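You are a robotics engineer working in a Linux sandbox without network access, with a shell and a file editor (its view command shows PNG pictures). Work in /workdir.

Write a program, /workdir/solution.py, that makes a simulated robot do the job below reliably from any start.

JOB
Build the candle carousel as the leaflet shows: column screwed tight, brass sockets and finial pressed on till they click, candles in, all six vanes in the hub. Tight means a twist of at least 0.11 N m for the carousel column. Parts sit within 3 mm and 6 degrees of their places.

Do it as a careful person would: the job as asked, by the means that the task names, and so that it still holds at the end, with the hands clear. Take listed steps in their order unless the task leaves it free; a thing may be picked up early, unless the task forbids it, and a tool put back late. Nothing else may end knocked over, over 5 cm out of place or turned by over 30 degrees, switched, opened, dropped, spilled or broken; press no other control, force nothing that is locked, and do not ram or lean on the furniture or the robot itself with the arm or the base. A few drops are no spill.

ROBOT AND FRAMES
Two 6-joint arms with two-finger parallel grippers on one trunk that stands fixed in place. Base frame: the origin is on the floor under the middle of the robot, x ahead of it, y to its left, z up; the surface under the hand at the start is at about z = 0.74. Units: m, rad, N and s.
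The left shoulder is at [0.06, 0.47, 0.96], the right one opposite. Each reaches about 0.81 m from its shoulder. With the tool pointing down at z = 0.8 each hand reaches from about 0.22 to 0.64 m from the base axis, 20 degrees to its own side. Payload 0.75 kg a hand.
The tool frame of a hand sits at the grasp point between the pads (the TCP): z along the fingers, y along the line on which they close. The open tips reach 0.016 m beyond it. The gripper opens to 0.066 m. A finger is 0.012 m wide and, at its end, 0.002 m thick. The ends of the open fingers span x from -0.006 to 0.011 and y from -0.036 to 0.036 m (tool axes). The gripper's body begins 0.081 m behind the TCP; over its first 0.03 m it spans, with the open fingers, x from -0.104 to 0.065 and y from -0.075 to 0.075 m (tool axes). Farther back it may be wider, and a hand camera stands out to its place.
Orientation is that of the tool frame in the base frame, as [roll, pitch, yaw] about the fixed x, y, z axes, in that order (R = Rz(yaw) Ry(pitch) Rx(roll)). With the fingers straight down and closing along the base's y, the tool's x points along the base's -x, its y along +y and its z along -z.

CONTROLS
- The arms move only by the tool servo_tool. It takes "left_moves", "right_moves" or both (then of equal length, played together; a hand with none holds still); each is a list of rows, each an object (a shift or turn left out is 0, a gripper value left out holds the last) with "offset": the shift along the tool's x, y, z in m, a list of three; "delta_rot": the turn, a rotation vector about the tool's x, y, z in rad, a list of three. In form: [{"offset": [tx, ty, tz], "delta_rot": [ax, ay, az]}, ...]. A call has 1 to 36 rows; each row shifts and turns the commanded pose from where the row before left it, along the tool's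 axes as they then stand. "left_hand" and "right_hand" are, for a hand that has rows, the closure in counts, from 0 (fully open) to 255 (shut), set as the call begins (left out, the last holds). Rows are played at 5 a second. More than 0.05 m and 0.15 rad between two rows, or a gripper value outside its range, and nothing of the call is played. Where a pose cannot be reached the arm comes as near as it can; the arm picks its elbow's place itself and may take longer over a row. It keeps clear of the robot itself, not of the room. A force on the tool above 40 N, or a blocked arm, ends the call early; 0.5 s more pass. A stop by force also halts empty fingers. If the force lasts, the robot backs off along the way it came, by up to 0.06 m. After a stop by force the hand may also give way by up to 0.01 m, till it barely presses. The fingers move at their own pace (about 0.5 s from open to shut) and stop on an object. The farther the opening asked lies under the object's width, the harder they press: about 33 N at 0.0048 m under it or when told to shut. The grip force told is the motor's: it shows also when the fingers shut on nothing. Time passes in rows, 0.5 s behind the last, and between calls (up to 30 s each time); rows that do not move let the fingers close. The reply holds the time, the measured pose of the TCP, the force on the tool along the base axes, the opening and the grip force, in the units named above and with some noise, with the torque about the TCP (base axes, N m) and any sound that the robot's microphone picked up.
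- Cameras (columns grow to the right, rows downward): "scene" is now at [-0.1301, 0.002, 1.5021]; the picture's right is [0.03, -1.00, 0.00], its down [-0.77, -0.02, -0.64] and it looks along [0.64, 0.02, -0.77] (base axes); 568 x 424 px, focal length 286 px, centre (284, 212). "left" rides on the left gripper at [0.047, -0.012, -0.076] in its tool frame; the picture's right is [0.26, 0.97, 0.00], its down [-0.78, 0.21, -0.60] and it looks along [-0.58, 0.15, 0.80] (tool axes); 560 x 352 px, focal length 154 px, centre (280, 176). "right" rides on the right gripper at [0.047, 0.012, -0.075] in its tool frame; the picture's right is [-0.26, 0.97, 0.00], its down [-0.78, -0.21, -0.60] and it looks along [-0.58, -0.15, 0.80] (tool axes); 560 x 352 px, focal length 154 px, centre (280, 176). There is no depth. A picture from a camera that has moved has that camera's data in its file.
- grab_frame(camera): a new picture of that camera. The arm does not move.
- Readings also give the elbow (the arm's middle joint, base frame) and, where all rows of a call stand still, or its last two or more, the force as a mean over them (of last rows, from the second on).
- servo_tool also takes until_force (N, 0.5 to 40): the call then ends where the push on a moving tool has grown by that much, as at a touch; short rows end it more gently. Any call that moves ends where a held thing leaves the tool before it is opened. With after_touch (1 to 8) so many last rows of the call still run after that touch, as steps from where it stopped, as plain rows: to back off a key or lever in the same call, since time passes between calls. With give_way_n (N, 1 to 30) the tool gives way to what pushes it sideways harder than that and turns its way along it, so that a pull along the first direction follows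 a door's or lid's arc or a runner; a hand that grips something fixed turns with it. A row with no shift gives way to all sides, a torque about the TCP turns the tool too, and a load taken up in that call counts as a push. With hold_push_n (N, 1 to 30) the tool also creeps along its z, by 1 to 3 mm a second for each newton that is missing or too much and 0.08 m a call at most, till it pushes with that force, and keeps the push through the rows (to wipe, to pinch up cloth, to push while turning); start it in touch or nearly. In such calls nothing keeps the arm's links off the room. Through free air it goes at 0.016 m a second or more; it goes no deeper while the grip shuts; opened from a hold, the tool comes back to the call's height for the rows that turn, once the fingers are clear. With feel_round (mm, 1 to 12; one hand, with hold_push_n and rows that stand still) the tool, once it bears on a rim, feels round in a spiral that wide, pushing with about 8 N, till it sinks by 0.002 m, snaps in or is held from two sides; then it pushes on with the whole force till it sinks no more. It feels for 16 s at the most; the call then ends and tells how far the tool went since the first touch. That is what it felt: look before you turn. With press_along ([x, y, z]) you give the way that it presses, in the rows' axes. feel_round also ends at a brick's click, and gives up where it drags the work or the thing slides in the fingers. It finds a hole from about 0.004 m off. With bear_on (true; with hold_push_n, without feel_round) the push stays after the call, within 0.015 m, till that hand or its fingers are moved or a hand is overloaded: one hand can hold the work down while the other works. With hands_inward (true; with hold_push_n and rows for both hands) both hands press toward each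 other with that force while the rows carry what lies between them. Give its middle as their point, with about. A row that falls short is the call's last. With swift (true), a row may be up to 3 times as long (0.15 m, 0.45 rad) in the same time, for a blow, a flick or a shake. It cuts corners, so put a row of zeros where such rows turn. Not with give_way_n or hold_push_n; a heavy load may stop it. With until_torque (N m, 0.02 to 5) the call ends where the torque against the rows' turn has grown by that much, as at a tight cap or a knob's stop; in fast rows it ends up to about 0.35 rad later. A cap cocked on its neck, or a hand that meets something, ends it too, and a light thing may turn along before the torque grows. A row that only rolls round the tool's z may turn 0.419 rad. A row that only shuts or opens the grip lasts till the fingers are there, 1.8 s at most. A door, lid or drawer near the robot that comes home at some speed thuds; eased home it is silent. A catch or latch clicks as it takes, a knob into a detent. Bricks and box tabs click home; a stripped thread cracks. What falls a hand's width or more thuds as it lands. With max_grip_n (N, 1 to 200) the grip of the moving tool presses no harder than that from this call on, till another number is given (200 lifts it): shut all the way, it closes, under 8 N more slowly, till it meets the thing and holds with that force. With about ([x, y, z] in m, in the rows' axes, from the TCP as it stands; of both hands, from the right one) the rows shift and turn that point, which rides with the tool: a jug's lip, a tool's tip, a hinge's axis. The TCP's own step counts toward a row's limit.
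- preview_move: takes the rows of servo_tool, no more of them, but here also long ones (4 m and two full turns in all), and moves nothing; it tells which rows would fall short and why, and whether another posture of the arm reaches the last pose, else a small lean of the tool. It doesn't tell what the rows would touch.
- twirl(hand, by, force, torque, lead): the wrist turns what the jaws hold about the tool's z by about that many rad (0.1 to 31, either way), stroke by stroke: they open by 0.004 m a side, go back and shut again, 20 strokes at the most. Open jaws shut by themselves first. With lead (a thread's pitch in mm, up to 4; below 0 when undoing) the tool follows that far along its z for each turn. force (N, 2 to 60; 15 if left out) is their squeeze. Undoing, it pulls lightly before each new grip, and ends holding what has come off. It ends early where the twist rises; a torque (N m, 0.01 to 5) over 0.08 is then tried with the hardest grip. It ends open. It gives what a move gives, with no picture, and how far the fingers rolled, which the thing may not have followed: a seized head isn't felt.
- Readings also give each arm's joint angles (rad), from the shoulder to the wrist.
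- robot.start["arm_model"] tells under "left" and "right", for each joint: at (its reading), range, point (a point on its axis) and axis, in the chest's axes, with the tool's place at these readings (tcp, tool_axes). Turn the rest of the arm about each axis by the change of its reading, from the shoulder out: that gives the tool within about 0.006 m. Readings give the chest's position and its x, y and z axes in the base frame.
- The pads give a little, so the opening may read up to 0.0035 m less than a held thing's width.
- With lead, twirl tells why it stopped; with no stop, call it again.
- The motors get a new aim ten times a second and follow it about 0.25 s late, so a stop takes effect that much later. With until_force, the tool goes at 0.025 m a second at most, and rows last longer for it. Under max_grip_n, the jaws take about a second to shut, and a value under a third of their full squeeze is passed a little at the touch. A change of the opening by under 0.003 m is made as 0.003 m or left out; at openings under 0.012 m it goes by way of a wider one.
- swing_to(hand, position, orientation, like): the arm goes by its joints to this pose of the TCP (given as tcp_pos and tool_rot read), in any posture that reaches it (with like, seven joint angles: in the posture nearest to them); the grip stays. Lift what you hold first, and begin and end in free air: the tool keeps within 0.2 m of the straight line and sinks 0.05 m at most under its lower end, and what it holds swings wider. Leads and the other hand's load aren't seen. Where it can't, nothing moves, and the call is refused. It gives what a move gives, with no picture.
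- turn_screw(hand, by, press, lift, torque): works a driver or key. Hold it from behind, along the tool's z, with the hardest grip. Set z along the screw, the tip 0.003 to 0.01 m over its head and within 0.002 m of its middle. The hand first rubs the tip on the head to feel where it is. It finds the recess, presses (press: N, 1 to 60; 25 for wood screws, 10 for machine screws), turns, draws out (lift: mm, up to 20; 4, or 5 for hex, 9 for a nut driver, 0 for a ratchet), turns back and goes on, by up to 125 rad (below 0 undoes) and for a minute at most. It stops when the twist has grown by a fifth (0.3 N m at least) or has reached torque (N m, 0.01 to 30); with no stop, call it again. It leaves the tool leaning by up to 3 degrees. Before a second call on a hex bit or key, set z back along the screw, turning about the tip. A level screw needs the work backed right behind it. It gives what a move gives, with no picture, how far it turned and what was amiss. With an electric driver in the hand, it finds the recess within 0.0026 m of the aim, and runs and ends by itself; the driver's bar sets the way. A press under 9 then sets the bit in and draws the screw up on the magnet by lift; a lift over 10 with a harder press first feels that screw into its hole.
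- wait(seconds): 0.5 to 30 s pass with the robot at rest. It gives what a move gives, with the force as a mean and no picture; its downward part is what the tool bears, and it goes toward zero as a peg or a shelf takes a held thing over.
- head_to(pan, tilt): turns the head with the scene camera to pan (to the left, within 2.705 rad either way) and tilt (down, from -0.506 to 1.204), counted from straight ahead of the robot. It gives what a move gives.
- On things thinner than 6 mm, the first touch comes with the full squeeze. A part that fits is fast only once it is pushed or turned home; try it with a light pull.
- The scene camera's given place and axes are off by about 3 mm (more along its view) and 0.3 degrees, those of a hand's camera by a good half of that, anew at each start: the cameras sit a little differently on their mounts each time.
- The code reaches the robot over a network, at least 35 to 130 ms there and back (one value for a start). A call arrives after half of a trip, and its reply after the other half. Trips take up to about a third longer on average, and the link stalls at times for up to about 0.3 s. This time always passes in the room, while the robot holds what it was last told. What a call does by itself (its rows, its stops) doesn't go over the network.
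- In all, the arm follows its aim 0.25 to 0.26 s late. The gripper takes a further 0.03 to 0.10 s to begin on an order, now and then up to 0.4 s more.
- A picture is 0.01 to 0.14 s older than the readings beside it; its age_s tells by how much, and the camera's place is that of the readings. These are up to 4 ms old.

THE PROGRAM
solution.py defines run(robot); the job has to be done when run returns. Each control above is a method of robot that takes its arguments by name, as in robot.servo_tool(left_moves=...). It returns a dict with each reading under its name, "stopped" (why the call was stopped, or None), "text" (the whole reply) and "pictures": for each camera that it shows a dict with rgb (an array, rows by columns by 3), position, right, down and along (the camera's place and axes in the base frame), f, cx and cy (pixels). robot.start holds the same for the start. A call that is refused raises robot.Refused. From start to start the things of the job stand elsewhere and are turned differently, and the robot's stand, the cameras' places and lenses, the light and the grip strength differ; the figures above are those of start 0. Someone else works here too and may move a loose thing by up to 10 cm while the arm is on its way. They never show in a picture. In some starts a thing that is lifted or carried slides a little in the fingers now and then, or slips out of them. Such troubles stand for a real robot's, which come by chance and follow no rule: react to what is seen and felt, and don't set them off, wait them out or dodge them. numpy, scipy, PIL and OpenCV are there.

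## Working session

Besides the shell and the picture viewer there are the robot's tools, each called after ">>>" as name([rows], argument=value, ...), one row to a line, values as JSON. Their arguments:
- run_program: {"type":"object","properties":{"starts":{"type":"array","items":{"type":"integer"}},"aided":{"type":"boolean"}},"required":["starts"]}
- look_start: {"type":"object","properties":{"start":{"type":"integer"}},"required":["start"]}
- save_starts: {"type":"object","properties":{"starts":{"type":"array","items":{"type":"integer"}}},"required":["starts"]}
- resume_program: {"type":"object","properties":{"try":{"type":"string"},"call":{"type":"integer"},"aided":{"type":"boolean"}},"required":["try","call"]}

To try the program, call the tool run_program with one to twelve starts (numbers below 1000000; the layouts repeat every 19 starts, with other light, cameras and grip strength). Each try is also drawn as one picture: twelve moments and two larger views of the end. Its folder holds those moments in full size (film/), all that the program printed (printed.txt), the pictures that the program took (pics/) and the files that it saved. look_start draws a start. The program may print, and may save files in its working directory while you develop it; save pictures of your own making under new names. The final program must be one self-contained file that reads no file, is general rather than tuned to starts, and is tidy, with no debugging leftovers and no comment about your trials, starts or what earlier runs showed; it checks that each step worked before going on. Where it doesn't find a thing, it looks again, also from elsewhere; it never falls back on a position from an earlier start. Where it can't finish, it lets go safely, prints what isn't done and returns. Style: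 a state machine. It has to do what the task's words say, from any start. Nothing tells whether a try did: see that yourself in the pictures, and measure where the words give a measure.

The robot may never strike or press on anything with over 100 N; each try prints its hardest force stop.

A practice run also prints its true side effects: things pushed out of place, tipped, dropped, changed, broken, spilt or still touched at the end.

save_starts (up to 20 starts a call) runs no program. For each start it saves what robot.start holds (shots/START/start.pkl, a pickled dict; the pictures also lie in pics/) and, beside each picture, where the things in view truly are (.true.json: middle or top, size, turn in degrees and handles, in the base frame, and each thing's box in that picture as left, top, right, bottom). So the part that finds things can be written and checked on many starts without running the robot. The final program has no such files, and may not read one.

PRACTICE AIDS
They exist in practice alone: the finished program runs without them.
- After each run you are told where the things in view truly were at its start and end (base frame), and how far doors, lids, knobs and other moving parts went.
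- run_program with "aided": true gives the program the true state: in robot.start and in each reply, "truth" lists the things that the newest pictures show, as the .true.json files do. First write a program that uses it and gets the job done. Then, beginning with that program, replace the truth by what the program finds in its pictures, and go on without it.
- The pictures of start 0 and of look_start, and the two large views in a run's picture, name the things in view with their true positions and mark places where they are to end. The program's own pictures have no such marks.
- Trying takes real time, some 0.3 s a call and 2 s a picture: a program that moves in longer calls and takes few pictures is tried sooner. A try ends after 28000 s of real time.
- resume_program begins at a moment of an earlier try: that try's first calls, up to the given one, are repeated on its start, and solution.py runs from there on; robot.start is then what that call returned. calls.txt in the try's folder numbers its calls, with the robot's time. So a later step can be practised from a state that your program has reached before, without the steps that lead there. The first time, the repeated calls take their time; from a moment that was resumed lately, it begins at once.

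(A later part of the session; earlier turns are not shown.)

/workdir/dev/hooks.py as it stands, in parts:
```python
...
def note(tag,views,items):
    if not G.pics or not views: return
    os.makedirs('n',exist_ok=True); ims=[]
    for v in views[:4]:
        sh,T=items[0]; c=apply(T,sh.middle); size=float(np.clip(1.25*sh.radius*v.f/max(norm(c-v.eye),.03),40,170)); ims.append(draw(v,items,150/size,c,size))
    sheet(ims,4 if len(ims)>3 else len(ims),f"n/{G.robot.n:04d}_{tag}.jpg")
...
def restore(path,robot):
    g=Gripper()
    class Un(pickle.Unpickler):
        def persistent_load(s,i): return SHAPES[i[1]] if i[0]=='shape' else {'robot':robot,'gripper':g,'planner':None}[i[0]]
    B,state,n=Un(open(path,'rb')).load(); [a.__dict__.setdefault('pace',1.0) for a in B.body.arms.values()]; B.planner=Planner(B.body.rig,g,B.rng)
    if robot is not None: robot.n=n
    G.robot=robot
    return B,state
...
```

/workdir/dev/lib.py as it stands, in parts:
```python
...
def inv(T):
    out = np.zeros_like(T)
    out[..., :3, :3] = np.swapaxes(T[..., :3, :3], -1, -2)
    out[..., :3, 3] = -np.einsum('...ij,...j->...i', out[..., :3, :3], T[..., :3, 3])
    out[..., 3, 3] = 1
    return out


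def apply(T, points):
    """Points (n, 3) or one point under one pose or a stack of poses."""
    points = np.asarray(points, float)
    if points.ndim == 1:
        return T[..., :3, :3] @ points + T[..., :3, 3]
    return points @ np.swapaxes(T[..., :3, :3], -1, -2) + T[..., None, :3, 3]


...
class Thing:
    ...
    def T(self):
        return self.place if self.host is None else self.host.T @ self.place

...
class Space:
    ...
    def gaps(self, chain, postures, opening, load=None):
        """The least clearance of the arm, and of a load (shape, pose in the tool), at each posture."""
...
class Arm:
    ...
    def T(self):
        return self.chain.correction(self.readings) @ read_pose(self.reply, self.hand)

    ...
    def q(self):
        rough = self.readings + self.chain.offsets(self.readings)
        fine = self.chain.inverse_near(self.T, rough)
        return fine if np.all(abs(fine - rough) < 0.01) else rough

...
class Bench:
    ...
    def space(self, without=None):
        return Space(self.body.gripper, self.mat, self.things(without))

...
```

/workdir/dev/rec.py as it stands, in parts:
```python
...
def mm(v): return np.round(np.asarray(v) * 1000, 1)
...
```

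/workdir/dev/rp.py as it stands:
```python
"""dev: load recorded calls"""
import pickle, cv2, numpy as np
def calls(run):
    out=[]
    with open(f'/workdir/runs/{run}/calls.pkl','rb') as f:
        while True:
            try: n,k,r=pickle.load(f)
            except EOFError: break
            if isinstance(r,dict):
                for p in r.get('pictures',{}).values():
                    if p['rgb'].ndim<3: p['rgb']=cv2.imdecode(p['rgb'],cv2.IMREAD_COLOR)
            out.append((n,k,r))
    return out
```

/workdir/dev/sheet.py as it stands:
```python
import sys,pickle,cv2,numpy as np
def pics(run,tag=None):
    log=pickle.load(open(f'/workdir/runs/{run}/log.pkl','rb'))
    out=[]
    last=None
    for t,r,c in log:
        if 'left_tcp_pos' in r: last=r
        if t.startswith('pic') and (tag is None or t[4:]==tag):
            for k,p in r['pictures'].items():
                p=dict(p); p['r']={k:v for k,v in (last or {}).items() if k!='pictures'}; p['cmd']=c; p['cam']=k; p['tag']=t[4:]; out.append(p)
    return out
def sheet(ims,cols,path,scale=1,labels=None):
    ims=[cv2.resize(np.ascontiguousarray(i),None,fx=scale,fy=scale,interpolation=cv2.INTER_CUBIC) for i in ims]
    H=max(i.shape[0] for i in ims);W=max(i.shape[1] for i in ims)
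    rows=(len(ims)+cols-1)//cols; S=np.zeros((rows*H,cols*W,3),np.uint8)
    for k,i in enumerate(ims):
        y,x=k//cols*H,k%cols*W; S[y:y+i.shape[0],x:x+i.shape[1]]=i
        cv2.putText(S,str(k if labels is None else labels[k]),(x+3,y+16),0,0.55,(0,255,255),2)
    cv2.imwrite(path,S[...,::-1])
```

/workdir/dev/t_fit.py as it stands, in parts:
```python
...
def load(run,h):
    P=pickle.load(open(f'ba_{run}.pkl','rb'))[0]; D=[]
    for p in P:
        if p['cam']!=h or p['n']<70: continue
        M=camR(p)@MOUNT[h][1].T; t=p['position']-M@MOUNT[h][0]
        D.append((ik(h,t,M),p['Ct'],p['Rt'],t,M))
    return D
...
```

```bash
cd /workdir/runs; cut -c1-170 036_start33/log.txt | grep  "built\|check \|audit\|pins\|TROUBLE\|heard" | head -70; cat /workdir/dev/m8_find.py
```

```text
151 built foot 0.69 180 d[-0.2 0.4 -0.4] r[-0.  0.1 0.1] TRUE d[-0.6 3.  1.5] tilt 0/0 yaw -90/-0
151 pins [0.54 0.  0.92 0.  0.98 0.  0.97 0. ] -1.0
193 built foot 0.72 144 d[-0.6 -0.3 -0. ] r[-0.1 0.2 -0.2] TRUE d[-0.3 3.4 1.2] tilt 0/0 yaw -135/-45
193 pins [0.58 0.  0.96 0.  0.  0.  0.39 0. ] -1.0
213 == check column 627s
217 check column 0.66 183 d[0.1 0.4 -0.2] r[-0.  0.3 -0. ] TRUE d[-0.2 3.4 6.9] tilt 0/0
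363 built foot 0.65 449 d[-0. -0.1 0.3] r[0. -0.  1.1] TRUE d[0.3 3.2 0.8] tilt 0/0 yaw 95/-85
363 pins [0.25 0.  0.56 0.  0.35 0.  0.46 0. ] -1.0
363 audit foot 0.65 449 d[0. -0. 0.] r[0. 0. 0.] TRUE d[0.3 3.2 0.8] tilt 0/0 yaw 95/-85
363 audit column 0.54 431 d[0.1 -0. -0.1] r[-0.  0.1 -0. ] TRUE d[0.3 3.2 1.5] tilt 0/0
415 built foot 0.73 133 d[-0.7 -0.6 0.2] r[-0.  0.  0.1] TRUE d[1. 3.7 0.9] tilt 0/0 yaw 95/-85
415 pins [0.89 0.  0.9 0.  0.  0.  0.98 0. ] -1.0
429   [429 servo_tool t=729.8] heard: snap
433 == check socket 1382s
437 check socket 0.73 184 d[1.3 1.3 -1. ] r[0.1 -2.3 0. ] snap TRUE d[1.3 5.1 1.3] tilt 2/0
462 built foot 0.68 154 d[1.2 1.7 0.3] r[-0. 0. 0.] TRUE d[0.8 3. 0.8] tilt 0/0 yaw 95/-85
462 pins [0.82 0.  0.88 0.  0.98 0.  0.07 0. ] -1.0
480   [480 servo_tool t=793.3] heard: snap
485 == check socket 1486s
489 check socket 0.72 214 d[0.4 -0.1 -0.2] r[-0.7 -0.3 0. ] snap TRUE d[-7.8 90.7 1.2] tilt 2/0
510 built foot 0.63 130 d[0.3 -0.5 -0.2] r[-0.  0. -0.6] TRUE d[0.5 3.5 1.3] tilt 0/0 yaw 95/-85
510 pins [0.  0.  0.5 0.  0.43 0.  0.  0. ] 1.0
521   [521 servo_tool t=847.3] heard: snap
526 == check socket 1563s
530 check socket 0.73 238 d[-0. -0.3 0.5] r[0. -1.1 -0. ] snap TRUE d[-0.3 3.3 1.7] tilt 1/0
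552 built foot 0.65 132 d[0.1 0.7 -0.2] r[0. 0. 0.6] TRUE d[0.4 2.8 1.3] tilt 0/0 yaw 95/-85
552 pins [0.98 0.  0.25 0.  0.53 0.  0.94 0. ] -1.0
564   [564 servo_tool t=905.0] heard: snap
569 == check socket 1656s
573 check socket 0.71 216 d[-0.3 0.3 -0.7] r[-0.3 0.1 0. ] snap TRUE d[0.1 3.4 0.7] tilt 0/0
594 built socket 0.68 280 d[-0.5 -0.5 -0.4] r[-0. -0. 0.] TRUE d[0.2 3.6 1.9] tilt 1/0
611 == check candle 1717s
615 check candle 0.77 72 d[0.3 0.5 1.1] r[-0.8 -0. -0. ] TRUE d[0.2 4.6 1.6] tilt 1/0
638 built socket 0.69 289 d[-0.2 0.1 -0. ] r[-0. -0. 0.] TRUE d[-86.6 -4.2  0.6] tilt 0/0
653 == check candle 1769s
657 check candle 0.63 80 d[-0. -0.3 1. ] r[0.1 -0.3 -0. ] TRUE d[0.4 2.8 1.2] tilt 0/0
678 built socket 0.69 316 d[0.5 0.1 0. ] r[-0. -0. 0.] TRUE d[0.2 4.3 1.5] tilt 0/0
692 == check candle 1816s
696 check candle 0.74 89 d[-0.3 0.1 1.2] r[-0. 0. -0.] TRUE d[0.2 4.3 1.2] tilt 0/0
716 built socket 0.11 308 d[0.8 0.1 -0. ] r[-0. -0. -0.] TRUE d[-21.6  6.6  0.6] tilt 0/0
729 built foot 0.59 417 d[0. -0.1 0.9] r[-0.  0.  0.5] TRUE d[-0.3 2.9 0.3] tilt 0/0 yaw 93/-76
729 pins [0.75 0.  0.63 0.  0.17 0.  0.28 0. ] -1.0
729 audit foot 0.59 414 d[0. 0. 0.1] r[-0. -0. -0.] TRUE d[-0.3 2.9 0.3] tilt 0/0 yaw 93/-76
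729 audit column 0.49 458 d[0.1 0.2 -0.5] r[-0.  0.2 0. ] TRUE d[-0.3 2.9 1. ] tilt 0/0
729 audit socket 0.19 380 d[1.5 0.7 0.5] r[-0. 0. 0.] TRUE d[10.2 -3.5 0.7] tilt 1/0
729 audit socket 0.17 328 d[-0.1 -0.6 -0.2] r[0. -0. -0.] TRUE d[-11.6 81.4  0.7] tilt 1/0
729 audit socket 0.11 344 d[-0.  0.4 -0. ] r[0. 0. -0.] TRUE d[7.1 13.3 0.7] tilt 0/0
729 audit socket 0.2 303 d[-0.9 0.1 -0.2] r[0. -0. -0.] TRUE d[-9.7 10.2 -0.3] tilt 0/0
729 audit candle 0.13 322 d[0.8 -1. -0.1] r[0. 0. -0.] TRUE d[10.2 -2.5 0.3] tilt 1/0
729 audit candle 0.19 239 d[0.6 0.8 -0. ] r[0. -0. -0.] TRUE d[-7.6 -6.6 0.3] tilt 0/0
729 audit candle 0.16 338 d[-1.4 0.1 -0.5] r[-0. 0. -0.] TRUE d[7.1 13.3 0.3] tilt 0/0
736 built socket 0.15 317 d[-0. -0.1 -0. ] r[-0. 0. -0.] TRUE d[-9.7 10.4 0.6] tilt 0/0
748 built foot 0.57 378 d[0. 0. 0.4] r[0. -0.  0.7] TRUE d[-0.3 2.7 0.7] tilt 0/0 yaw 93/-77
748 pins [0.79 0.  0.36 0.  0.71 0.  0.46 0. ] -1.0
748 audit foot 0.57 375 d[0. -0.  0.1] r[-0. -0.  0.4] TRUE d[-0.3 2.7 0.7] tilt 0/0 yaw 93/-77
748 audit column 0.54 353 d[0.2 0.1 0.6] r[0. 0. -0.] TRUE d[-0.3 2.7 1.4] tilt 0/0
748 audit socket 0.22 414 d[-0.  0.6 0.5] r[-0. -0. 0.] TRUE d[-8.8 9.5 0.1] tilt 0/0
755 built socket 0.18 256 d[-1.3 0.4 0.5] r[-0. 0. -0.] TRUE d[-7.5 9.  0.1] tilt 0/0
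767 built foot 0.57 408 d[0. 0. 0.2] r[-0.  0.1 0.5] TRUE d[-0.3 2.9 1. ] tilt 0/0 yaw 93/12
767 pins [0.35 0.  0.12 0.  0.88 0.  0.93 0. ] 1.0
767 audit foot 0.57 408 d[0. -0. 0.] r[-0.  0.  0.1] TRUE d[-0.3 3.  1. ] tilt 0/0 yaw 93/12
767 audit column 0.49 426 d[0.  0.1 -0.5] r[0.1 -0.  0. ] TRUE d[-0.3 3.  1.7] tilt 0/0
767 audit socket 0.28 280 d[-2. -2.3 -0.4] r[0. 0. 0.] TRUE d[-10.  84.2  1.4] tilt 1/0
846   [846 servo_tool t=1354.8] heard: pop, thud
849 TROUBLE stopped in row 3 (right hand): the force on the tool passed its limit at 48 N (the readings are from after the stop); the commanded pose is now the measured o
857 TROUBLE stopped in row 3 (right hand): the force on the tool passed its limit at 43 N (the readings are from after the stop); the commanded pose is now the measured o
865 TROUBLE stopped in row 2 (right hand): the force on the tool passed its limit at 53 N (the readings are from after the stop); the commanded pose is now the measured o
873 TROUBLE stopped in row 3 (right hand): the force on the tool passed its limit at 52 N (the readings are from after the stop); the commanded pose is now the measured o
879 TROUBLE the socket has left the fingers

# ----------------------------------------------------------- finding things

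class Palette:
    """Tells materials apart by tone: log brightness, redness and blueness against the mat's."""

    TONES = {'green': ((-0.1, -0.03, -0.01), (0.17, 0.04, 0.03)), 'wood': ((-0.25, 0.36, -0.05), (0.38, 0.075, 0.08)),
             'dark': ((-1.1, 0.32, 0.28), (0.33, 0.075, 0.06)), 'red': ((-1.42, 1.33, 1.16), (0.35, 0.33, 0.26)),
             'brass': ((-0.44, 0.34, -0.6), (0.6, 0.13, 0.27)), 'cream': ((0.56, 0.03, 0.1), (0.15, 0.055, 0.055)),
             'table': ((0.0, 0.23, 0.02), (0.23, 0.06, 0.05)), 'other': ((-1.0, 0.0, 0.2), (1.8, 0.5, 0.5))}
    NAMES = list(TONES)[:6]
    SHEAR = np.array([[1, 0, 0], [0.11, 1, 0], [0, 0.7, 1]], np.float32)

    def __init__(self):
        self.cast = {camera: np.array([0.09, -0.38]) for camera in HANDS + ('scene',)}
        self.ground = shift(0.47, 0.05, TABLE_HEIGHT)

    @staticmethod
    def tones(view):
        rgb = cv2.GaussianBlur(view.rgb.astype(np.float32), (0, 0), 0.6)
        r, g, b = (np.log(rgb + 10) - 0.3 * np.log(280 - rgb)).transpose(2, 0, 1)
        return np.dstack([g, r - g, b - g])

    def ground_tones(self, view, tones, half):
        pixel, depth = view.project(apply(self.ground, box(*np.linspace(-half, half, 40).T, (0,))))
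        return sample(tones, pixel[view.sees(pixel, depth)])

    def balance(self, views, mat):
        self.ground = mat.T
        for camera in self.cast:
            tones = np.vstack([self.ground_tones(v, self.tones(v), 0.9 * MAT_HALF) for v in views if v.camera == camera])
            self.cast[camera] = np.median(tones[:, 1:], 0)
        for view in views:
            view.cache.pop('materials', None)

    def materials(self, view):
        """Each pixel's likelihood (0 to 255) of showing each material."""
        if 'materials' not in view.cache:
            tones = self.tones(view)
            ground = self.ground_tones(view, tones, MAT_HALF + 0.04)
            level = np.percentile(ground[:, 0] if len(ground) > 40 else tones[np.isinf(view.near), 0], 60)
            tones = (tones - np.r_[level, self.cast[view.camera]].astype(np.float32)) @ self.SHEAR.T
            odds = np.dstack([(1 + np.square((tones - mean) / spread) @ np.ones(3, np.float32) / 6) ** -4.5 / spread.prod()
                              for mean, spread in np.array(list(self.TONES.values()), np.float32)])
            view.cache['materials'] = (255 * odds[..., :6] / odds.sum(-1, keepdims=True)).astype(np.uint8)
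        return view.cache['materials']

    def agreement(self, views, points, known=()):
        """How well the views agree that each point is of each material (0 to 1), leaving known things aside."""
        points = points.astype(np.float32)
        total, weight = np.zeros((len(points), 6), np.float32), np.full((len(points), 6), 0.03, np.float32)
        for view in views:
            local = (points - view.eye.astype(np.float32)) @ view.T[:3, :3].astype(np.float32)
            pixel = local[:, :2] * (np.float32(view.f) / np.maximum(local[:, 2:], 1e-3)) + view.centre.astype(np.float32)
            seen = np.flatnonzero(view.sees(pixel, local[:, 2]))
            free = np.ones((6,) + view.near.shape, np.uint8)
            for thing in known:
                for piece, name in zip(thing.shape.pieces, thing.shape.materials):
                    corners, depth = view.project(apply(thing.T, piece))
                    if name and depth.min() > 0.01:
                        outline, layer = cv2.convexHull(np.rint(corners).astype(np.int32)), free[self.NAMES.index(name)]
                        cv2.polylines(cv2.fillConvexPoly(layer, outline, 0), [outline], True, 0, 3)
            u, v = np.rint(pixel[seen]).astype(int).T
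            worth = (view.f / 700) ** 2 / np.maximum(np.square(local[seen]).sum(1, keepdims=True), 0.03)
            total[seen] += sample(self.materials(view), pixel[seen]) * free[:, v, u].T * worth
            weight[seen] += (155 + 100 * free[:, v, u].T) * worth
        return np.square(total / weight)


class Volume:
    """For each cell of a box, how well the views agree that it holds each material."""

    def __init__(self, palette, views, low, high, step, known=()):
        self.low, self.step = np.asarray(low, float), step
        size = np.rint((np.asarray(high) - self.low) / step).astype(int) + 1
        self.cells = (np.indices(size).reshape(3, -1).T * step + self.low).astype(np.float32)
        self.table = palette.agreement(views, self.cells, known).reshape(*size, 6)

    def erase(self, shape, T, margin):
        near = np.flatnonzero(np.all(abs(self.cells - apply(T, shape.middle)) < shape.radius + margin, 1))
        self.table.reshape(-1, 6)[near[shape.depth_outside(apply(inv(T), self.cells[near])) < margin]] = 0

    def match(self, shape, poses):
        """How much more of the shape's materials there is just inside it than just outside."""
        points, names, weights = shape.probes
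        index = np.rint((apply(poses, points) - self.low) / self.step).astype(int)
        cells = np.ravel_multi_index(np.moveaxis(index, -1, 0), self.table.shape[:3], mode='clip')
        return self.table.reshape(-1, 6)[cells, [Palette.NAMES.index(name) for name in names]] @ weights


def best_views(views, points, count):
    """The views that show some points in most detail."""
    worth = [np.mean(view.sees(*view.project(points)) * (view.f / norm(points - view.eye)) ** 2) for view in views]
    return [views[k] for k in np.argsort(worth)[::-1][:count] if worth[k] > 0]


class Silhouettes:
    """Cut-outs of the views around one place, to compare with a shape's silhouettes."""

    def __init__(self, palette, views, shape, centre, others, reach):
        self.shape, self.size = shape, int(np.clip(2 * reach / 0.0009, 60, 130))
        self.names = sorted(set(filter(None, shape.materials)))
        size, layers, lenses, tiles = self.size, [Palette.NAMES.index(name) for name in self.names], [], []
        for view in views:
            T, f = pose(view.eye, arc(EZ, unit(centre - view.eye))), size / 2 * norm(centre - view.eye) / reach
            lenses.append(np.array([[f, 0, size / 2, 0], [0, f, size / 2, 0], [0, 0, 1, 0]]) @ inv(T))
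            rays = np.dstack([*(np.indices((size, size))[::-1] - size / 2) / f, np.ones((size, size))])
            pixel, depth = view.project(apply(T, rays * norm(centre - view.eye)))
            colour = [sample(smoothed(view, 0.6), pixel + step) for step in ((-.8, 0), (.8, 0), (0, -.8), (0, .8))]
            edges = edge_strength(*colour[:2]) ** 2 + edge_strength(*colour[2:]) ** 2
            tiles.append((*sample(palette.materials(view), pixel).transpose(2, 0, 1)[layers] / 255,
                          edges / (edges + 0.25 ** 2), view.sees(pixel, depth)))
        *shown, edges, seen = np.swapaxes(tiles, 0, 1)
        self.lenses, self.canvas = np.array(lenses), np.zeros(np.shape(shown), np.uint8)
        for other, T in others:
            self.draw([(self.names.index(name), self.pixels(piece, T[None])[0])
                       for piece, name in zip(other.pieces, other.materials) if name in self.names])
        weight = seen * (self.canvas == 0)
        shown = shown - np.sum(shown * weight, (2, 3), keepdims=True) / (weight.sum((2, 3), keepdims=True) + 1)
        self.image = np.stack([shown * weight, edges * weight, weight], -1).astype(np.float32).reshape(-1, size, 3)

    def pixels(self, corners, poses):
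        p = np.c_[corners, np.ones(len(corners))] @ np.swapaxes(self.lenses @ poses[:, None], -1, -2)
        return np.clip(8 * p[..., :2] / np.maximum(p[..., 2:], 0.01), -9999, 9999).astype(np.int32, order='C')

    def draw(self, pieces):
        for layer, outlines in pieces:
            for tile, corners in zip(self.canvas[layer], outlines):
                cv2.fillConvexPoly(tile, cv2.convexHull(corners), 1, cv2.LINE_8, 3)

    def match(self, poses):
        """How well the pictures show the shape's materials over its silhouettes and edges around them (0 to 1)."""
        pieces = [(self.names.index(name), self.pixels(piece[::1 + len(piece) // 48], poses))
                  for piece, name in zip(self.shape.pieces, self.shape.materials) if name]
        scores, whole = [], np.sum(self.image[..., 0] ** 2) + 1e-6
        for k in range(len(poses)):
            self.canvas[:] = 0
            self.draw([(layer, outlines[k]) for layer, outlines in pieces])
            mask = self.canvas.reshape(-1, self.size)
            shown, _, weight, _ = cv2.mean(self.image, mask)
            _, edges, rim, _ = cv2.mean(self.image, mask - cv2.erode(mask, None))
            scores.append(0.6 * shown * np.sqrt(cv2.countNonZero(mask) / (weight + 1e-6) / whole) + 0.4 * edges / (rim + 0.05))
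        return np.array(scores)


def climb(poses, judge, centre, spread, rng, counts, trials):
    """Improve many poses by trial, going on with fewer and fewer of the best. `judge` mends and scores them."""
    poses, scores = judge(poses)
    for k, count in enumerate(counts):
        keep = np.argsort(-scores)[:count]
        poses, scores = poses[keep], scores[keep]
        for _ in range(max(1, trials // len(keep))):
            change = rng.normal(size=(len(keep), 6)) * (rng.random((len(keep), 6)) < 0.5) * spread * 0.35 ** (k / len(counts))
            middle = apply(poses, centre)
            tried, tried_scores = judge(pose(middle + change[:, :3], change[:, 3:]) @ shift(-middle) @ poses)
            better = tried_scores > scores
            poses[better], scores[better] = tried[better], tried_scores[better]
    return poses[np.argsort(-scores)]


def distinct(shape, poses, angle):
    """The first of each group of poses that are turned alike."""
    keys = poses[:, :3, 2]
    if shape.order:
        spin = shape.order * np.arctan2(poses[:, 1, 0], poses[:, 0, 0])
        keys = np.c_[keys, np.cos(spin) / shape.order, np.sin(spin) / shape.order]
    kept = []
    while len(poses):
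        kept.append(poses[0])
        apart = norm(keys - keys[0]) > angle
        poses, keys = poses[apart], keys[apart]
    return np.array(kept)


def find_level(palette, views, shape, guess, reach, spin, rng):
    """A fit for a big level thing, within a reach (x, y) and a turn of a guess."""
    corners, margin = apply(guess, shape.corners), np.r_[np.add(reach, 0.05), 0]
    volume = Volume(palette, views, corners.min(0) - margin, corners.max(0) + margin, 0.007 + 0.015 * shape.radius)
    fits = []
    for x, y, yaw in rng.uniform(-1, 1, (4, 3, 1500)) * np.r_[reach, spin][:, None]:
        T = climb(guess @ shift(x, y, 0) @ turn(2, yaw), lambda poses: (poses, volume.match(shape, poses)),
                  np.zeros(3), np.array([0.03, 0.03, 0, 0, 0, min(spin, 0.06)]), rng, [100, 30, 10], 500)[0]
        fits.append(refine(shape, T, views, reach=(10, 8, 6, 4, 3, 2, 1.5), spread=(0.02, 0.02, 1e-4, 1e-4, 1e-4, 0.1)))
        fits[-1].worth = fits[-1].score + volume.match(shape, T[None])[0]
    return max(fits, key=lambda fit: fit.worth)


def turn_to_pins(palette, views, T):
    """The foot's pose, turned about its axis to where the brass of its pins shows."""
    brass = palette.agreement(views, apply(T, ring(62, 22, 180) / 1000))[:, Palette.NAMES.index('brass')]
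    brass = ndimage.gaussian_filter1d(np.sqrt(brass).reshape(4, -1).sum(0), 1.0, mode='wrap')
    return T @ turn(2, brass.argmax() * np.pi / 90 - np.pi / 4)


class Search:
    """Looks for parts that lie about within a box."""

    def __init__(self, palette, views, mat, known, low, high, rng):
        self.palette, self.views, self.mat, self.rng = palette, views, mat, rng
        self.volume, self.known = Volume(palette, views, low, high, 0.003, known), []
        self.foot = next(thing.middle[:2] for thing in known if thing.kind == 'foot')
        for thing in known:
            self.explain(thing.shape, thing.T)

    def explain(self, shape, T):
        self.volume.erase(shape, T, 0.005)
        self.known.append((shape, T))

    def grounded(self, shape, poses, float_up_to):
        points = apply(poses, shape.skin[::len(shape.skin) // 150 + 1])
        gap = np.min(heights(self.mat.T, points) - FOOT_HEIGHT * (norm(points[..., :2] - self.foot) < FOOT_RADIUS), 1)
        lift = np.clip(gap, 0, float_up_to)
        return shift(0, 0, lift - gap) @ poses

    def guesses(self, shape, cells, counts):
        """Poses in which the shape might rest with its main material at the cells, the likeliest first."""
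        def judge(poses):
            poses = self.grounded(shape, poses, 0)
            return poses, self.volume.match(shape, poses)

        rng, hull = self.rng, ConvexHull(shape.corners)
        a, b, c = np.moveaxis(shape.corners[hull.simplices], 1, 0)
        area = norm(np.cross(b - a, c - a))
        down = hull.equations[rng.choice(len(area), len(cells), p=area / area.sum()), :3]
        down[::8] = -EZ
        poses = turn(2, rng.uniform(0, 2 * np.pi, len(cells))) @ laid(down)
        points, names, weights = shape.probes
        inner = rng.choice(points[(weights > 0) & (names == shape.materials[0])], len(cells))
        poses = shift(cells - np.einsum('nij,nj->ni', poses[:, :3, :3], inner)) @ poses
        spread = np.array([0.007, 0.007, 0, 0, 0, 0.007 / shape.radius + 0.07])
        return climb(poses, judge, shape.middle, spread, rng, counts, 3000)

    def leads(self, shape):
        """Cells of one place after another where the part may be, the likeliest first."""
        cells, untried = self.volume.cells, np.ones(len(self.volume.cells))
        while True:
            mass = self.volume.table[..., Palette.NAMES.index(shape.materials[0])].astype(float)
            mass = np.maximum(mass - ndimage.uniform_filter(mass, (25, 25, 1)), 0).ravel() ** 2 + 1e-12
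            if np.max(mass * untried) < 0.002:
                return
            best = self.guesses(shape, cells[self.rng.choice(len(mass), 6000, p=mass * untried / (mass @ untried))], [2000, 1000, 300])[0]
            near = np.flatnonzero(norm(cells[:, :2] - apply(best, shape.middle)[:2]) < shape.radius + 0.02)
            near = near[shape.depth_outside(apply(inv(best), cells[near])) < 0.012]
            untried[near] = 1e-6
            yield cells[self.rng.choice(near, 1500, p=mass[near] / mass[near].sum())]

    def find(self, kinds, seeds=()):
        """Fits for as many of these kinds of part (all of one material) as can be seen."""
        wanted, found, doubtful = list(kinds), [], []

        def accept(fit, least):
            surface = apply(fit.T, SHAPES[fit.kind].skin)
            apart = all(np.mean(shape.depth_outside(apply(inv(T), surface)) < 0.001) < 0.35 for shape, T in self.known)
            if fit.kind in wanted and fit.worth > least and apart:
                wanted.remove(fit.kind)
                found.append(fit)
                self.explain(SHAPES[fit.kind], fit.T)

        for kind, T in seeds:
            if self.volume.match(SHAPES[kind], T[None])[0] > 0.08:
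                accept(self.fit(kind, T[None], ()), 1.1)
        for cells in itertools.islice(self.leads(SHAPES[kinds[0]]), len(wanted) + 8 if wanted else 0):
            fits = [self.fit(kind, self.guesses(SHAPES[kind], cells, [1000, 700, 500, 500])) for kind in sorted(set(kinds))]
            doubtful.append(max(fits, key=lambda fit: fit.worth))
            accept(doubtful[-1], 1.15)
            if not wanted:
                break
        for fit in sorted(doubtful, key=lambda fit: -fit.worth):
            accept(fit, 0.92)
        return found

    def fit(self, kind, poses, counts=(30, 20, 12, 8, 6)):
        """The pose near some rough ones that the pictures bear out best."""
        def likely(poses):
            return silhouettes.match(poses) - 3 * (apply(poses, shape.middle)[:, 2] - centre[2]) - 0.03 * (poses[:, 2, 2] < -0.7)

        def judge(poses):
            poses = self.grounded(shape, poses, 0.016)
            return poses, likely(poses)

        shape, widths = SHAPES[kind], (3, 2.5, 2, 1.5, 1.2)
        centre, reach = apply(poses[0], shape.middle), 1.25 * shape.radius + 0.01
        poses = distinct(shape, poses[norm(apply(poses, shape.middle) - centre) < shape.radius], 0.15)[:100]
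        views = best_views(self.views, apply(poses[0], shape.probes[0]), 9)
        near = [(other, T) for other, T in self.known if other.depth_outside(apply(inv(T), centre)) < reach + 0.03]
        silhouettes = Silhouettes(self.palette, views, shape, centre, near, reach)
        spread = np.repeat([0.003, 0.08 + 0.003 / shape.radius], 3)
        upright = shift(centre - shape.middle) @ turn(2, np.arange(6) * 0.17)
        upright = climb(upright, judge, shape.middle, spread * [1, 1, 1, 0, 0, 1], self.rng, (6, 3, 2), 24)[0]
        poses = distinct(shape, climb(poses, judge, shape.middle, spread, self.rng, counts, 130), 0.06)[:4]
        fits = [refine(shape, T, views, near, reach=widths) for T in poses]
        for T in [max(fits, key=lambda fit: fit.score).T, upright]:
            down = shape.rests[np.argmin(shape.rests @ T[2, :3])]
            T = self.grounded(shape, turned(T, arc(T[:3, :3] @ down, -EZ), apply(T, shape.middle))[None], 0.016)[0]
            fits.append(refine(shape, T, views, near, reach=widths, spread=(0.01, 0.01, 0.01, 0.01, 0.01, 0.2)))
        for fit, cover in zip(fits, likely(np.array([fit.T for fit in fits]))):
            fit.kind, fit.worth = kind, fit.score + cover
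        return max(fits, key=lambda fit: fit.worth + 0.02 * (fit in fits[len(poses):]))
```

```bash
cd /workdir/dev; cat m3_shape.py
```

```text
# ------------------------------------------------------------------ shapes

def ring(radius, z, count=32, centre=(0.0, 0.0), phase=0.0):
    a = phase + 2 * np.pi * np.arange(count) / count
    return np.c_[centre[0] + radius * np.cos(a), centre[1] + radius * np.sin(a), np.full(count, float(z))]


def lathe(*profile, **options):
    """Corners of a convex turned piece, from (radius, z) pairs."""
    return np.vstack([ring(r, z, **options) for r, z in profile])


def box(xs, ys, zs):
    return np.array(list(itertools.product(xs, ys, zs)), float)


def planes_of(corners):
    equations = ConvexHull(corners).equations
    return equations[np.unique(equations.round(5) + 0.0, axis=0, return_index=True)[1]]


def ray_spans(planes, eye, rays):
    """Where the rays eye + t * ray enter and leave a convex piece."""
    room = -(planes[:, :3] @ eye + planes[:, 3])
    rate = rays @ planes[:, :3].T
    t = room / np.where(abs(rate) < 1e-12, 1e-12, rate)
    return np.where(rate < -1e-12, t, -np.inf).max(-1), np.where(rate >= -1e-12, t, np.inf).min(-1)


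class Field:
    """Signed distance to a set of convex pieces (m), tabulated out to a reach."""

    def __init__(self, pieces, step, reach):
        corners = np.vstack(pieces)
        self.low, self.step = corners.min(0) - reach, step
        solid = np.zeros(np.ceil((np.ptp(corners, axis=0) + 2 * reach) / step).astype(int) + 1, bool)
        for piece in pieces:
            block = tuple(slice(int(a), int(b) + 2) for a, b in zip(*(np.array([piece.min(0), piece.max(0)]) - self.low) / step))
            cells = np.moveaxis(np.mgrid[block], 0, -1) * step + self.low
            inside = np.ones(cells.shape[:-1], bool)
            for plane in planes_of(piece):
                inside &= cells @ plane[:3] + plane[3] < 0.45 * step
            solid[block] |= inside
        table = ndimage.distance_transform_edt(~solid) - np.maximum(ndimage.distance_transform_edt(solid) - 1, 0)
        self.table = np.minimum(table * step, reach).astype(np.float32)

    def __call__(self, points):
        index = [np.clip(((points[..., k] - self.low[k]) / self.step + 0.5).astype(np.int32), 0, n - 1)
                 for k, n in enumerate(self.table.shape)]
        return self.table[tuple(index)]


def skin(pieces, spacing):
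    """Points spread over the surfaces of convex pieces."""
    points = []
    for piece in pieces:
        for a, b, c in piece[ConvexHull(piece).simplices]:
            n = int(max(norm(b - a), norm(c - a), norm(c - b)) / spacing * 1.5) + 1
            i, j = np.nonzero(np.add.outer(np.arange(n + 1), np.arange(n + 1)) <= n)
            points.append(a + np.outer(i / n, b - a) + np.outer(j / n, c - a))
    points = np.vstack(list(pieces) + points)
    return points[np.unique(np.rint(points / spacing), axis=0, return_index=True)[1]]


class Shape:
    """Convex pieces (material, corners in mm) and the rims of holes, sampled along their edges.
    It looks the same at `order` turns about its z axis; at every turn if that is 0."""

    def __init__(self, pieces, rims=(), spacing=1.5, order=0):
        self.order = order
        self.pieces = [np.asarray(corners) / 1000 for _, corners in pieces]
        self.materials = [material for material, _ in pieces]
        self.planes = [planes_of(p) for p in self.pieces]
        self.corners = np.vstack(self.pieces)
        self.middle = (self.corners.min(0) + self.corners.max(0)) / 2
        self.radius = norm(self.corners - self.middle).max()
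        edges = []
        for k, piece in enumerate(self.pieces):
            hull = ConvexHull(piece)
            for i, j in zip(*np.nonzero(hull.neighbors > np.arange(len(hull.neighbors))[:, None])):
                n1, n2 = hull.equations[i, :3], hull.equations[hull.neighbors[i, j], :3]
                if n1 @ n2 < 0.99995:
                    edges.append((*piece[np.delete(hull.simplices[i], j)], n1, n2, k))
        for loop, normal in rims:
            loop = np.asarray(loop) / 1000
            edges += [(a, b, normal, normal, -1) for a, b in zip(loop, np.roll(loop, -1, 0))]
        rows, due = [], 0.5
        for a, b, n1, n2, k in edges:
            due += norm(b - a) * 1000 / spacing
            count, due = int(due), due % 1
            rows += [(*(a + (b - a) * (i + 0.5) / count), *unit(b - a), *n1, *n2, k) for i in range(count)]
        rows = np.array(rows)
        self.points, self.tangents, self.n1, self.n2 = np.split(rows[:, :12], 4, axis=1)
        self.owner = rows[:, 12].astype(int)
        self.crease = (np.sum(self.n1 * self.n2, 1) < 0.8) | (self.owner < 0)
        self.margin = 0.002 * spacing
        self.skin = skin(self.pieces, self.margin)

    def probes(self):
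        """Points just inside and just outside the edges, their materials and their signed weights."""
        out, names = unit(self.n1 + self.n2), np.array(self.materials)[self.owner]
        outside = self.points + 1.3 * self.margin * out
        fit = (self.owner >= 0) & names.astype(bool) & (self.depth_outside(outside) > 0.6 * self.margin)
        groups = [np.flatnonzero(fit & (names == name)) for name in sorted(set(names[fit]))]
        shares, count = np.sqrt([len(group) for group in groups]), 70 if self.radius < 0.1 else 300
        keep = np.concatenate([np.random.default_rng(0).choice(group, int(count * share / shares.sum()))
                               for group, share in zip(groups, shares)])
        return (np.vstack([(self.points - 0.7 * self.margin * out)[keep], outside[keep]]), np.tile(names[keep], 2),
                np.repeat([1, -1], len(keep)) / len(keep))

    def rests(self):
        """The directions (shape's frame) that can point down while it lies still on a level top."""
        planes, centre = planes_of(self.corners), np.argwhere(self.field.table <= 0).mean(0) * self.field.step + self.field.low
        feet = centre - planes[:, :3] * (planes @ np.r_[centre, 1])[:, None]
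        return planes[(feet @ planes[:, :3].T + planes[:, 3]).max(1) < 1e-6, :3]

    def field(self):
        return Field(self.pieces, max(0.001, self.radius / 50), 0.03)

    def outline(self, eye):
        """Edge samples seen from the eye (shape's frame): indices, outward ways, outer or not."""
        sight = eye - self.points
        front1, front2 = np.sum(self.n1 * sight, 1) > 0, np.sum(self.n2 * sight, 1) > 0
        index = np.flatnonzero((front1 != front2) | (self.crease & front1))
        outer = (front1 != front2)[index]
        out = unit(np.cross(self.tangents[index], sight[index]))
        out *= np.where(np.sum(out * (self.n1 + self.n2)[index], 1) < 0, -1, 1)[:, None]
        rays = self.points[index] + 1e-4 * out - eye
        slack = 4e-4 / norm(rays)
        seen = np.ones(len(index), bool)
        for k, planes in enumerate(self.planes):
            enter, leave = ray_spans(planes, eye, rays)
            hit = (enter < leave) & (leave > 0) & (self.owner[index] != k)
            seen &= ~(hit & (enter < 1 - slack))
            outer &= ~hit
        return index[seen], out[seen], outer[seen]

    def hides(self, T, eye, points):
        """Which base-frame points this shape at T hides from the eye."""
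        back = inv(T)
        eye = apply(back, eye)
        rays = apply(back, points) - eye
        along = np.clip((rays @ (self.middle - eye)) / np.sum(rays * rays, -1), 0, 1)
        near = np.flatnonzero(norm(eye + rays * along[:, None] - self.middle) < self.radius)
        hidden = np.zeros(len(rays), bool)
        for planes in self.planes if len(near) else ():
            enter, leave = ray_spans(planes, eye, rays[near])
            hidden[near] |= (enter < leave) & (leave > 0) & (enter < 1 - 6e-4 / norm(rays[near]))
        return hidden

    def depth_outside(self, points):
        """About how far points (shape's frame) lie outside it; below zero inside."""
        return np.min([(points @ p[:, :3].T + p[:, 3]).max(-1) for p in self.planes], 0)


# ------------------------------------------------------------ edge fitting

COLOUR_AXES = np.array([[0.3, 0.4, 0.3], [1.3, -1.3, 0.0], [0.6, 0.6, -1.2]], np.float32)


def smoothed(view, blur):
    if blur not in view.cache:
        view.cache[blur] = cv2.GaussianBlur(view.rgb.astype(np.float32) @ COLOUR_AXES.T, (0, 0), blur)
    return view.cache[blur]


def seen_edges(shape, T, view, others=(), most=160):
    """The shape's visible edge samples: places, pixels, pixel normals, weights and outer flags."""
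    index, out, outer = shape.outline(apply(inv(T), view.eye))
    keep = np.unique(np.linspace(0, len(index) - 1, min(most, len(index))).astype(int))
    index, out, outer = index[keep], out[keep], outer[keep]
    X = apply(T, shape.points[index])
    pixel, depth = view.project(X)
    along = view.project(X + 1e-4 * shape.tangents[index] @ T[:3, :3].T)[0] - pixel
    normal = unit(along[:, ::-1] * [1, -1])
    outward = view.project(X + 1e-4 * out @ T[:3, :3].T)[0] - pixel
    normal *= np.where(np.sum(normal * outward, 1) < 0, -1, 1)[:, None]
    good = view.sees(pixel, depth)
    for other, where in [*others, *view.hiders]:
        good &= ~other.hides(where, view.eye, X)
    weight = np.minimum(1, norm(along) * depth / (1e-4 * view.f)) * np.where(outer | (shape.owner[index] < 0), 1, 0.4)
    return X[good], pixel[good], normal[good], weight[good], outer[good]


def edge_strength(before, after):
    """Colour step between two samples, for the brightness there."""
    return norm(after - before) / (25 + 0.25 * (before[..., 0] + after[..., 0]))


def nearest_edges(view, pixel, normal, reach):
    """For each sample, the offset along its normal to the likeliest edge, and that edge's worth."""
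    steps = np.arange(-np.ceil(2 * reach) - 3, np.ceil(2 * reach) + 3.5) / 2
    side = normal[:, None, ::-1] * [0.7, -0.7]
    line = pixel[:, None] + steps[:, None] * normal[:, None]
    image = smoothed(view, 0.6)
    profile = (sample(image, line + side) + sample(image, line - side)) / 2
    slope = norm(profile[:, 3:] - profile[:, :-3])
    strength = edge_strength(profile[:, :-3], profile[:, 3:])[:, 1:-1]
    left, middle, right = slope[:, :-2], slope[:, 1:-1], slope[:, 2:]
    offset = steps[2:-3] + 0.25 + 0.25 * (left - right) / np.minimum(left - 2 * middle + right, -1e-6)
    worth = np.where((middle >= left) & (middle > right), strength ** 2 / (strength ** 2 + 0.22 ** 2), 0)
    best = np.arange(len(pixel)), (worth * np.exp(-(offset / reach) ** 2)).argmax(1)
    return np.clip(offset[best], -reach, reach), worth[best]


class Fit:
    """A pose with how well the pictures bear it out (0 to 1) and how much of it was seen."""

    def __init__(self, T, score, seen, information):
        self.T, self.score, self.seen, self.information = T, score, seen, information


def edge_terms(parts, centre, view, others, width):
    """Normal equations for shifting and turning (shape, pose) parts about a centre onto a view's
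    edges, and how much of their outline matches out of how much."""
    H, b, match = np.zeros((6, 6)), np.zeros(6), np.zeros(2)
    for k, (shape, T) in enumerate(parts):
        X, pixel, normal, weight, _ = seen_edges(shape, T, view, list(others) + parts[:k] + parts[k + 1:])
        if len(X) < 4:
            continue
        offset, worth = nearest_edges(view, pixel, normal, width)
        depth = (X - view.eye) @ view.T[:3, 2]
        slope = (pixel - view.centre) / view.f
        push = (np.c_[normal, -np.sum(normal * slope, 1)] * (view.f / depth)[:, None]) @ view.T[:3, :3].T
        J = np.c_[push, np.cross(X - centre, push)]
        weight = weight * min(1.0, np.ptp(pixel, axis=0).sum() * 2.0 / len(X))
        w = weight * worth / (1 + (offset / (0.45 * width)) ** 2) / (0.8 * width) ** 2
        H += (J.T * w) @ J
        b += J.T @ (w * offset)
        match += np.sum(weight * worth * np.exp(-(offset / 0.9) ** 2)), weight.sum()
    return H, b, match


def refine(shape, T, views, others=(), riders=(), reach=(4, 3, 2, 1.5, 1.2), spread=(0.01, 0.2)):
    """Pull a shape, with its riders (shape, place), onto the pictures' edges. It moves about its
    middle; `spread` (m and rad, one figure each or one for each base axis) holds it to the first guess."""
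    first, stiffness = T, np.diag(np.repeat(spread, 6 // len(spread)) ** -2.0)
    for step, width in enumerate(tuple(reach) + (reach[-1],)):
        centre, parts = apply(T, shape.middle), [(shape, T)] + [(rider, T @ place) for rider, place in riders]
        H, b, (hit, total) = map(sum, zip(*(edge_terms(parts, centre, view, others, width) for view in views)))
        if step == len(reach):
            return Fit(T, hit / (total + 1e-6), total, H)
        away = np.r_[centre - apply(first, shape.middle), rotvec(T @ inv(first))]
        move = np.linalg.solve(H + stiffness, b - stiffness @ away)
        T = shift(move[:3]) @ turned(T, move[3:], centre)


def polish(rig, views, bodies):
    """Calibrate further on the edges of level bodies: things that lie at a known height."""
    first, prior = rig.errors(), 0.15 * rig.information + np.diag(rig.SPREAD ** -2)
    stiffness = np.diag(np.array([0.05, 0.05, 0.0003, 0.0003, 0.0003, 0.2]) ** -2)
    heights = [body[0].T[2, 3] for body in bodies]
    for width in (10, 8, 6, 5, 4, 3, 2.5, 2, 1.5, 1.5, 1.2, 1.2):
        shifts, turns = rig.rates(views)
        H, b, terms = prior.copy(), prior @ (first - rig.errors()), []
        for body, height in zip(bodies, heights):
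            T = body[0].T
            own, mixed = stiffness.copy(), np.zeros((6, len(first)))
            pull = stiffness @ np.r_[0, 0, height - T[2, 3], arc(T[:3, 2], EZ)]
            for view, d_eye, d_turn in zip(views, shifts, turns):
                Hv, bv, _ = edge_terms([(thing.shape, thing.T) for thing in body], T[:3, 3], view, (), width)
                D = -np.c_[d_eye + np.cross(d_turn, T[:3, 3] - view.eye), d_turn].T
                own, mixed, pull = own + Hv, mixed + Hv @ D, pull + bv
                H, b = H + D.T @ Hv @ D, b + D.T @ bv
            terms.append(np.linalg.solve(own, np.c_[pull, mixed]))
            H, b = H - mixed.T @ terms[-1][:, 1:], b - mixed.T @ terms[-1][:, 0]
        change = np.linalg.solve(H, b)
        rig.adopt(rig.errors() + change, views)
        for body, term in zip(bodies, terms):
            move = term[:, 0] - term[:, 1:] @ change
            body[0].place = shift(move[:3]) @ turned(body[0].T, move[3:])
```

```bash
cd /workdir/dev; cat rec.py; ls -la ../runs/036_start33/ | head -20; cat > tr.py <<'E'
"""tr.py RUN name [a b]: true track of things"""
import sys,pickle,numpy as np
run,name=sys.argv[1:3]; a,b=(int(x) for x in sys.argv[3:5]) if len(sys.argv)>3 else (0,10**9)
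last={}; i=0; thr=float(sys.argv[5]) if len(sys.argv)>5 else 1.5
with open(f'/workdir/runs/{run}/calls.pkl','rb') as f:
    while True:
        try: n,k,r=pickle.load(f)
        except Exception: break
        if isinstance(r,dict):
            for t in r.get('truth') or []:
                if name in t['name']:
                    v=np.r_[np.array(t['centre'])*1000,t['tilt'],t['yaw']]
                    o=last.get(t['name'])
                    if a<=i<=b and (o is None or abs((v-o)[:4]).max()>thr or (name in('foot','hub') and abs(v[4]-o[4])>thr)):
                        print(i,t['name'],v.round(1)); last[t['name']]=v
        i+=1
E
python3 tr.py 036_start33 foot 360 850
```

```text
import pickle, time, os, sys
np.set_printoptions(suppress=True, precision=4, linewidth=190)
class Recorder:
    """dev only: counts and logs calls"""
    def __init__(s, robot, n=0):
        s.robot, s.start, s.n, s.Refused = robot, robot.start, n, robot.Refused
        s.f = open('calls.pkl', 'ab'); s.last = robot.start; s.truth = None
        if not n: pickle.dump(('start', {}, robot.start), s.f)
    def __getattr__(s, name):
        def call(**k):
            s.n += 1
            try: r = getattr(s.robot, name)(**k)
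            except s.Refused as e:
                print('REFUSED', s.n, name, e); pickle.dump((name, k, e.args), s.f); raise
            if r.get('truth'): s.truth = r['truth']
            light = dict(r); light['pictures'] = {c: {**p, 'rgb': cv2.imencode('.png', np.ascontiguousarray(p['rgb']), [cv2.IMWRITE_PNG_COMPRESSION, 1])[1]} for c, p in r.get('pictures', {}).items()}
            pickle.dump((name, k, light), s.f); s.f.flush()
            if 'left_tcp_pos' in r:
                s.last = r
                extra = [l for l in r['text'].split('\n') if l and not l.startswith(('left', 'right', 'chest', 'head', 't:', 'stops so'))]
                if extra: print(f'   [{s.n} {name} t={r["t"]}]', ' | '.join(extra))
            return r
        return call
def mm(v): return np.round(np.asarray(v) * 1000, 1)
def deg(v): return np.round(np.degrees(v), 1)
total 72676
drwxr-xr-x  6 agent agent     4096 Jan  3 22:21 .
drwxr-xr-x 65 agent agent     4096 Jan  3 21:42 ..
-rw-r--r--  1 agent agent 72896310 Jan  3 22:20 calls.pkl
-rw-r--r--  1 agent agent    20343 Jan  1  1970 calls.txt
drwxr-xr-x  2 agent agent     4096 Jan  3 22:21 film
-rw-r--r--  1 agent agent  1422166 Jan  1  1970 film.png
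-rw-r--r--  1 agent agent    19654 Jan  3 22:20 log.txt
drwxr-xr-x  2 agent agent     4096 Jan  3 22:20 n
drwxr-xr-x  2 agent agent    20480 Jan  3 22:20 pics
-rw-r--r--  1 agent agent      766 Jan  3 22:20 printed.txt
drwxr-xr-x  2 agent agent     4096 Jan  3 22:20 s
-rw-r--r--  1 agent agent      237 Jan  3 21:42 solution.py
360 carousel foot [ 415. -104.  766.    0.   95.]
557 carousel foot [ 416. -102.  766.    0.   95.]
709 carousel foot [ 412. -103.  766.    0.   95.]
711 carousel foot [ 396. -101.  766.    0.   93.]
844 carousel foot [ 394. -104.  775.    6.   94.]
846 carousel foot [ 481. -143.  826.  117.   98.]
```

```bash
cd /workdir/dev; cat > t_x.py <<'E'
from hooks import *
import rp
run='036_start33'
C=rp.calls(run)
B,st=restore(f'/workdir/runs/{run}/s/0710_mount.pkl',None)
arm=B.arm; sp=B.bench.space()
for i in range(700,717):
    n,k,r=C[i]
    if 'right_tcp_pos' in r:
        arm.note(r); T=arm.T
        f=[t for t in r['truth'] if 'foot' in t['name']]
        col=B.bench.parts[1]
        loc=apply(inv(T),apply(col.T,np.array([[0,0,.18],[0,0,.14],[0,0,.1]])))
        print(i,n,r['t'],mm(T[:3,3]),r['right_ft_force'],'gap',mm(next(sp.gaps(arm.chain,arm.q[None],arm.opening))),f and f[0]['centre'],mm(loc).round().tolist(), len(k.get('right_moves',[])))
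    else: print(i,n)
E
python3 t_x.py; grep -n "^70[5-9]\|^71[0-6]" ../runs/036_start33/calls.txt; ls ../runs/036_start33/film
```

```text
700 grab_frame
701 servo_tool 1088.9 [ 516.6 -274.4  826.1] [7.7, 2.7, -2.3] gap 30.0 [0.415, -0.102, 0.766] [[4.0, 197.0, -121.0], [3.0, 197.0, -81.0], [3.0, 197.0, -41.0]] 10
702 grab_frame
703 servo_tool 1090.8 [ 554.3 -253.3  835. ] [-9.1, -3.6, -1.0] gap 30.0 [0.415, -0.102, 0.766] [[46.0, 198.0, -112.0], [46.0, 198.0, -72.0], [46.0, 197.0, -32.0]] 4
704 servo_tool 1092.1 [ 555.8 -252.5  815.9] [1.9, 1.1, 2.0] gap 30.0 [0.415, -0.102, 0.766] [[47.0, 198.0, -132.0], [48.0, 198.0, -92.0], [48.0, 197.0, -52.0]] 4
705 servo_tool 1093.5 [ 554.5 -253.6  801.5] [1.7, 1.0, 1.5] gap 19.0 [0.415, -0.102, 0.766] [[46.0, 198.0, -146.0], [47.0, 198.0, -106.0], [47.0, 198.0, -66.0]] 4
706 grab_frame
707 servo_tool 1094.8 [ 555.5 -252.4  794.5] [-1.7, -1.8, 2.2] gap 12.0 [0.415, -0.102, 0.766] [[47.0, 198.0, -152.0], [47.0, 198.0, -112.0], [47.0, 197.0, -72.0]] 3
708 servo_tool 1097.4 [ 556.1 -251.5  794.1] [-1.2, -0.8, 3.8] gap 12.0 [0.415, -0.102, 0.766] [[47.0, 197.0, -154.0], [47.0, 197.0, -114.0], [48.0, 197.0, -74.0]] 6
709 servo_tool 1099.2 [ 550.  -254.6  798.8] [12.3, 4.8, -11.4] gap 17.0 [0.412, -0.103, 0.766] [[45.0, 198.0, -146.0], [44.0, 197.0, -106.0], [43.0, 197.0, -66.0]] 6
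710 grab_frame
711 servo_tool 1105.3 [ 316.3 -119.9  863.3] [-2.9, -5.2, 0.6] gap 30.0 [0.396, -0.101, 0.766] [[100.0, 5.0, -84.0], [100.0, 5.0, -44.0], [100.0, 6.0, -4.0]] 25
712 grab_frame
713 servo_tool 1106.6 [ 325.  -145.   858.9] [3.9, 6.0, -2.0] gap 27.8 [0.396, -0.101, 0.766] [[97.0, -21.0, -89.0], [96.0, -21.0, -49.0], [96.0, -21.0, -9.0]] 3
714 grab_frame
715 servo_tool 1108.3 [ 390.  -208.6  864.5] [-1.5, -0.3, -3.7] gap 22.6 [0.396, -0.101, 0.766] [[45.0, -96.0, -83.0], [45.0, -96.0, -43.0], [45.0, -96.0, -3.0]] 5
716 grab_frame
705:705 1093.5 s servo_tool
706:706 1093.6 s grab_frame
707:707 1094.8 s servo_tool
708:708 1097.4 s servo_tool
709:709 1099.2 s servo_tool
710:710 1099.3 s grab_frame
711:711 1105.3 s servo_tool
712:712 1105.4 s grab_frame
713:713 1106.6 s servo_tool
714:714 1106.7 s grab_frame
715:715 1108.3 s servo_tool
716:716 1108.3 s grab_frame
00_0s.png
01_35s.png
02_81s.png
03_157s.png
04_219s.png
05_314s.png
06_486s.png
07_679s.png
08_836s.png
09_983s.png
10_1216s.png
11_1410s.png
```

```bash
cd /workdir/dev; python3 tr.py 036_start33 "" 706 713 | tail -42
```

```text
710 candle socket [ 372. -150.  781.    0.  152.]
711 carousel foot [ 396. -101.  766.    0.   93.]
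711 chime candle [350. -59. 819.   0. -72.]
711 chime candle [ 438.  -53.  819.    1. -101.]
711 chime candle [ 442. -142.  819.    0.   60.]
711 chime candle [ 319. -116.  855.    5.   57.]
711 fan vane [ 395.  450.  753.   17. -142.]
711 fan vane [357. 329. 764.   3.  -2.]
711 fan vane [298. 208. 753.  17. -39.]
711 fan vane [514. 399. 764.   3.  -2.]
711 fan vane [512. 324. 764.   3.  -2.]
711 fan vane [510. 249. 764.   3.  -2.]
711 carousel column [ 396. -101.  860.    0.   28.]
711 candle socket [438. -54. 782.   1.  87.]
711 candle socket [350. -59. 782.   0.  97.]
711 candle socket [ 355. -147.  781.    0.  150.]
712 chime candle [350. -59. 819.   0. -72.]
712 chime candle [ 438.  -53.  819.    1. -101.]
712 chime candle [ 442. -142.  819.    0.   60.]
712 chime candle [ 319. -116.  855.    5.   57.]
712 fan vane [ 395.  450.  753.   17. -142.]
712 fan vane [357. 329. 764.   3.  -2.]
712 fan vane [298. 208. 753.  17. -39.]
712 fan vane [514. 399. 764.   3.  -2.]
712 fan vane [512. 324. 764.   3.  -2.]
712 fan vane [510. 249. 764.   3.  -2.]
712 candle socket [438. -54. 782.   1.  87.]
712 candle socket [350. -59. 782.   0.  97.]
712 candle socket [ 355. -147.  781.    0.  150.]
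713 chime candle [350. -59. 819.   0. -72.]
713 chime candle [ 438.  -53.  819.    1. -101.]
713 chime candle [ 442. -142.  819.    0.   60.]
713 chime candle [ 328. -141.  851.    5.   57.]
713 fan vane [ 395.  450.  753.   17. -142.]
713 fan vane [357. 329. 764.   3.  -2.]
713 fan vane [298. 208. 753.  17. -39.]
713 fan vane [514. 399. 764.   3.  -2.]
713 fan vane [512. 324. 764.   3.  -2.]
713 fan vane [510. 249. 764.   3.  -2.]
713 candle socket [438. -54. 782.   1.  87.]
713 candle socket [350. -59. 782.   0.  97.]
713 candle socket [ 355. -147.  781.    0.  150.]
```

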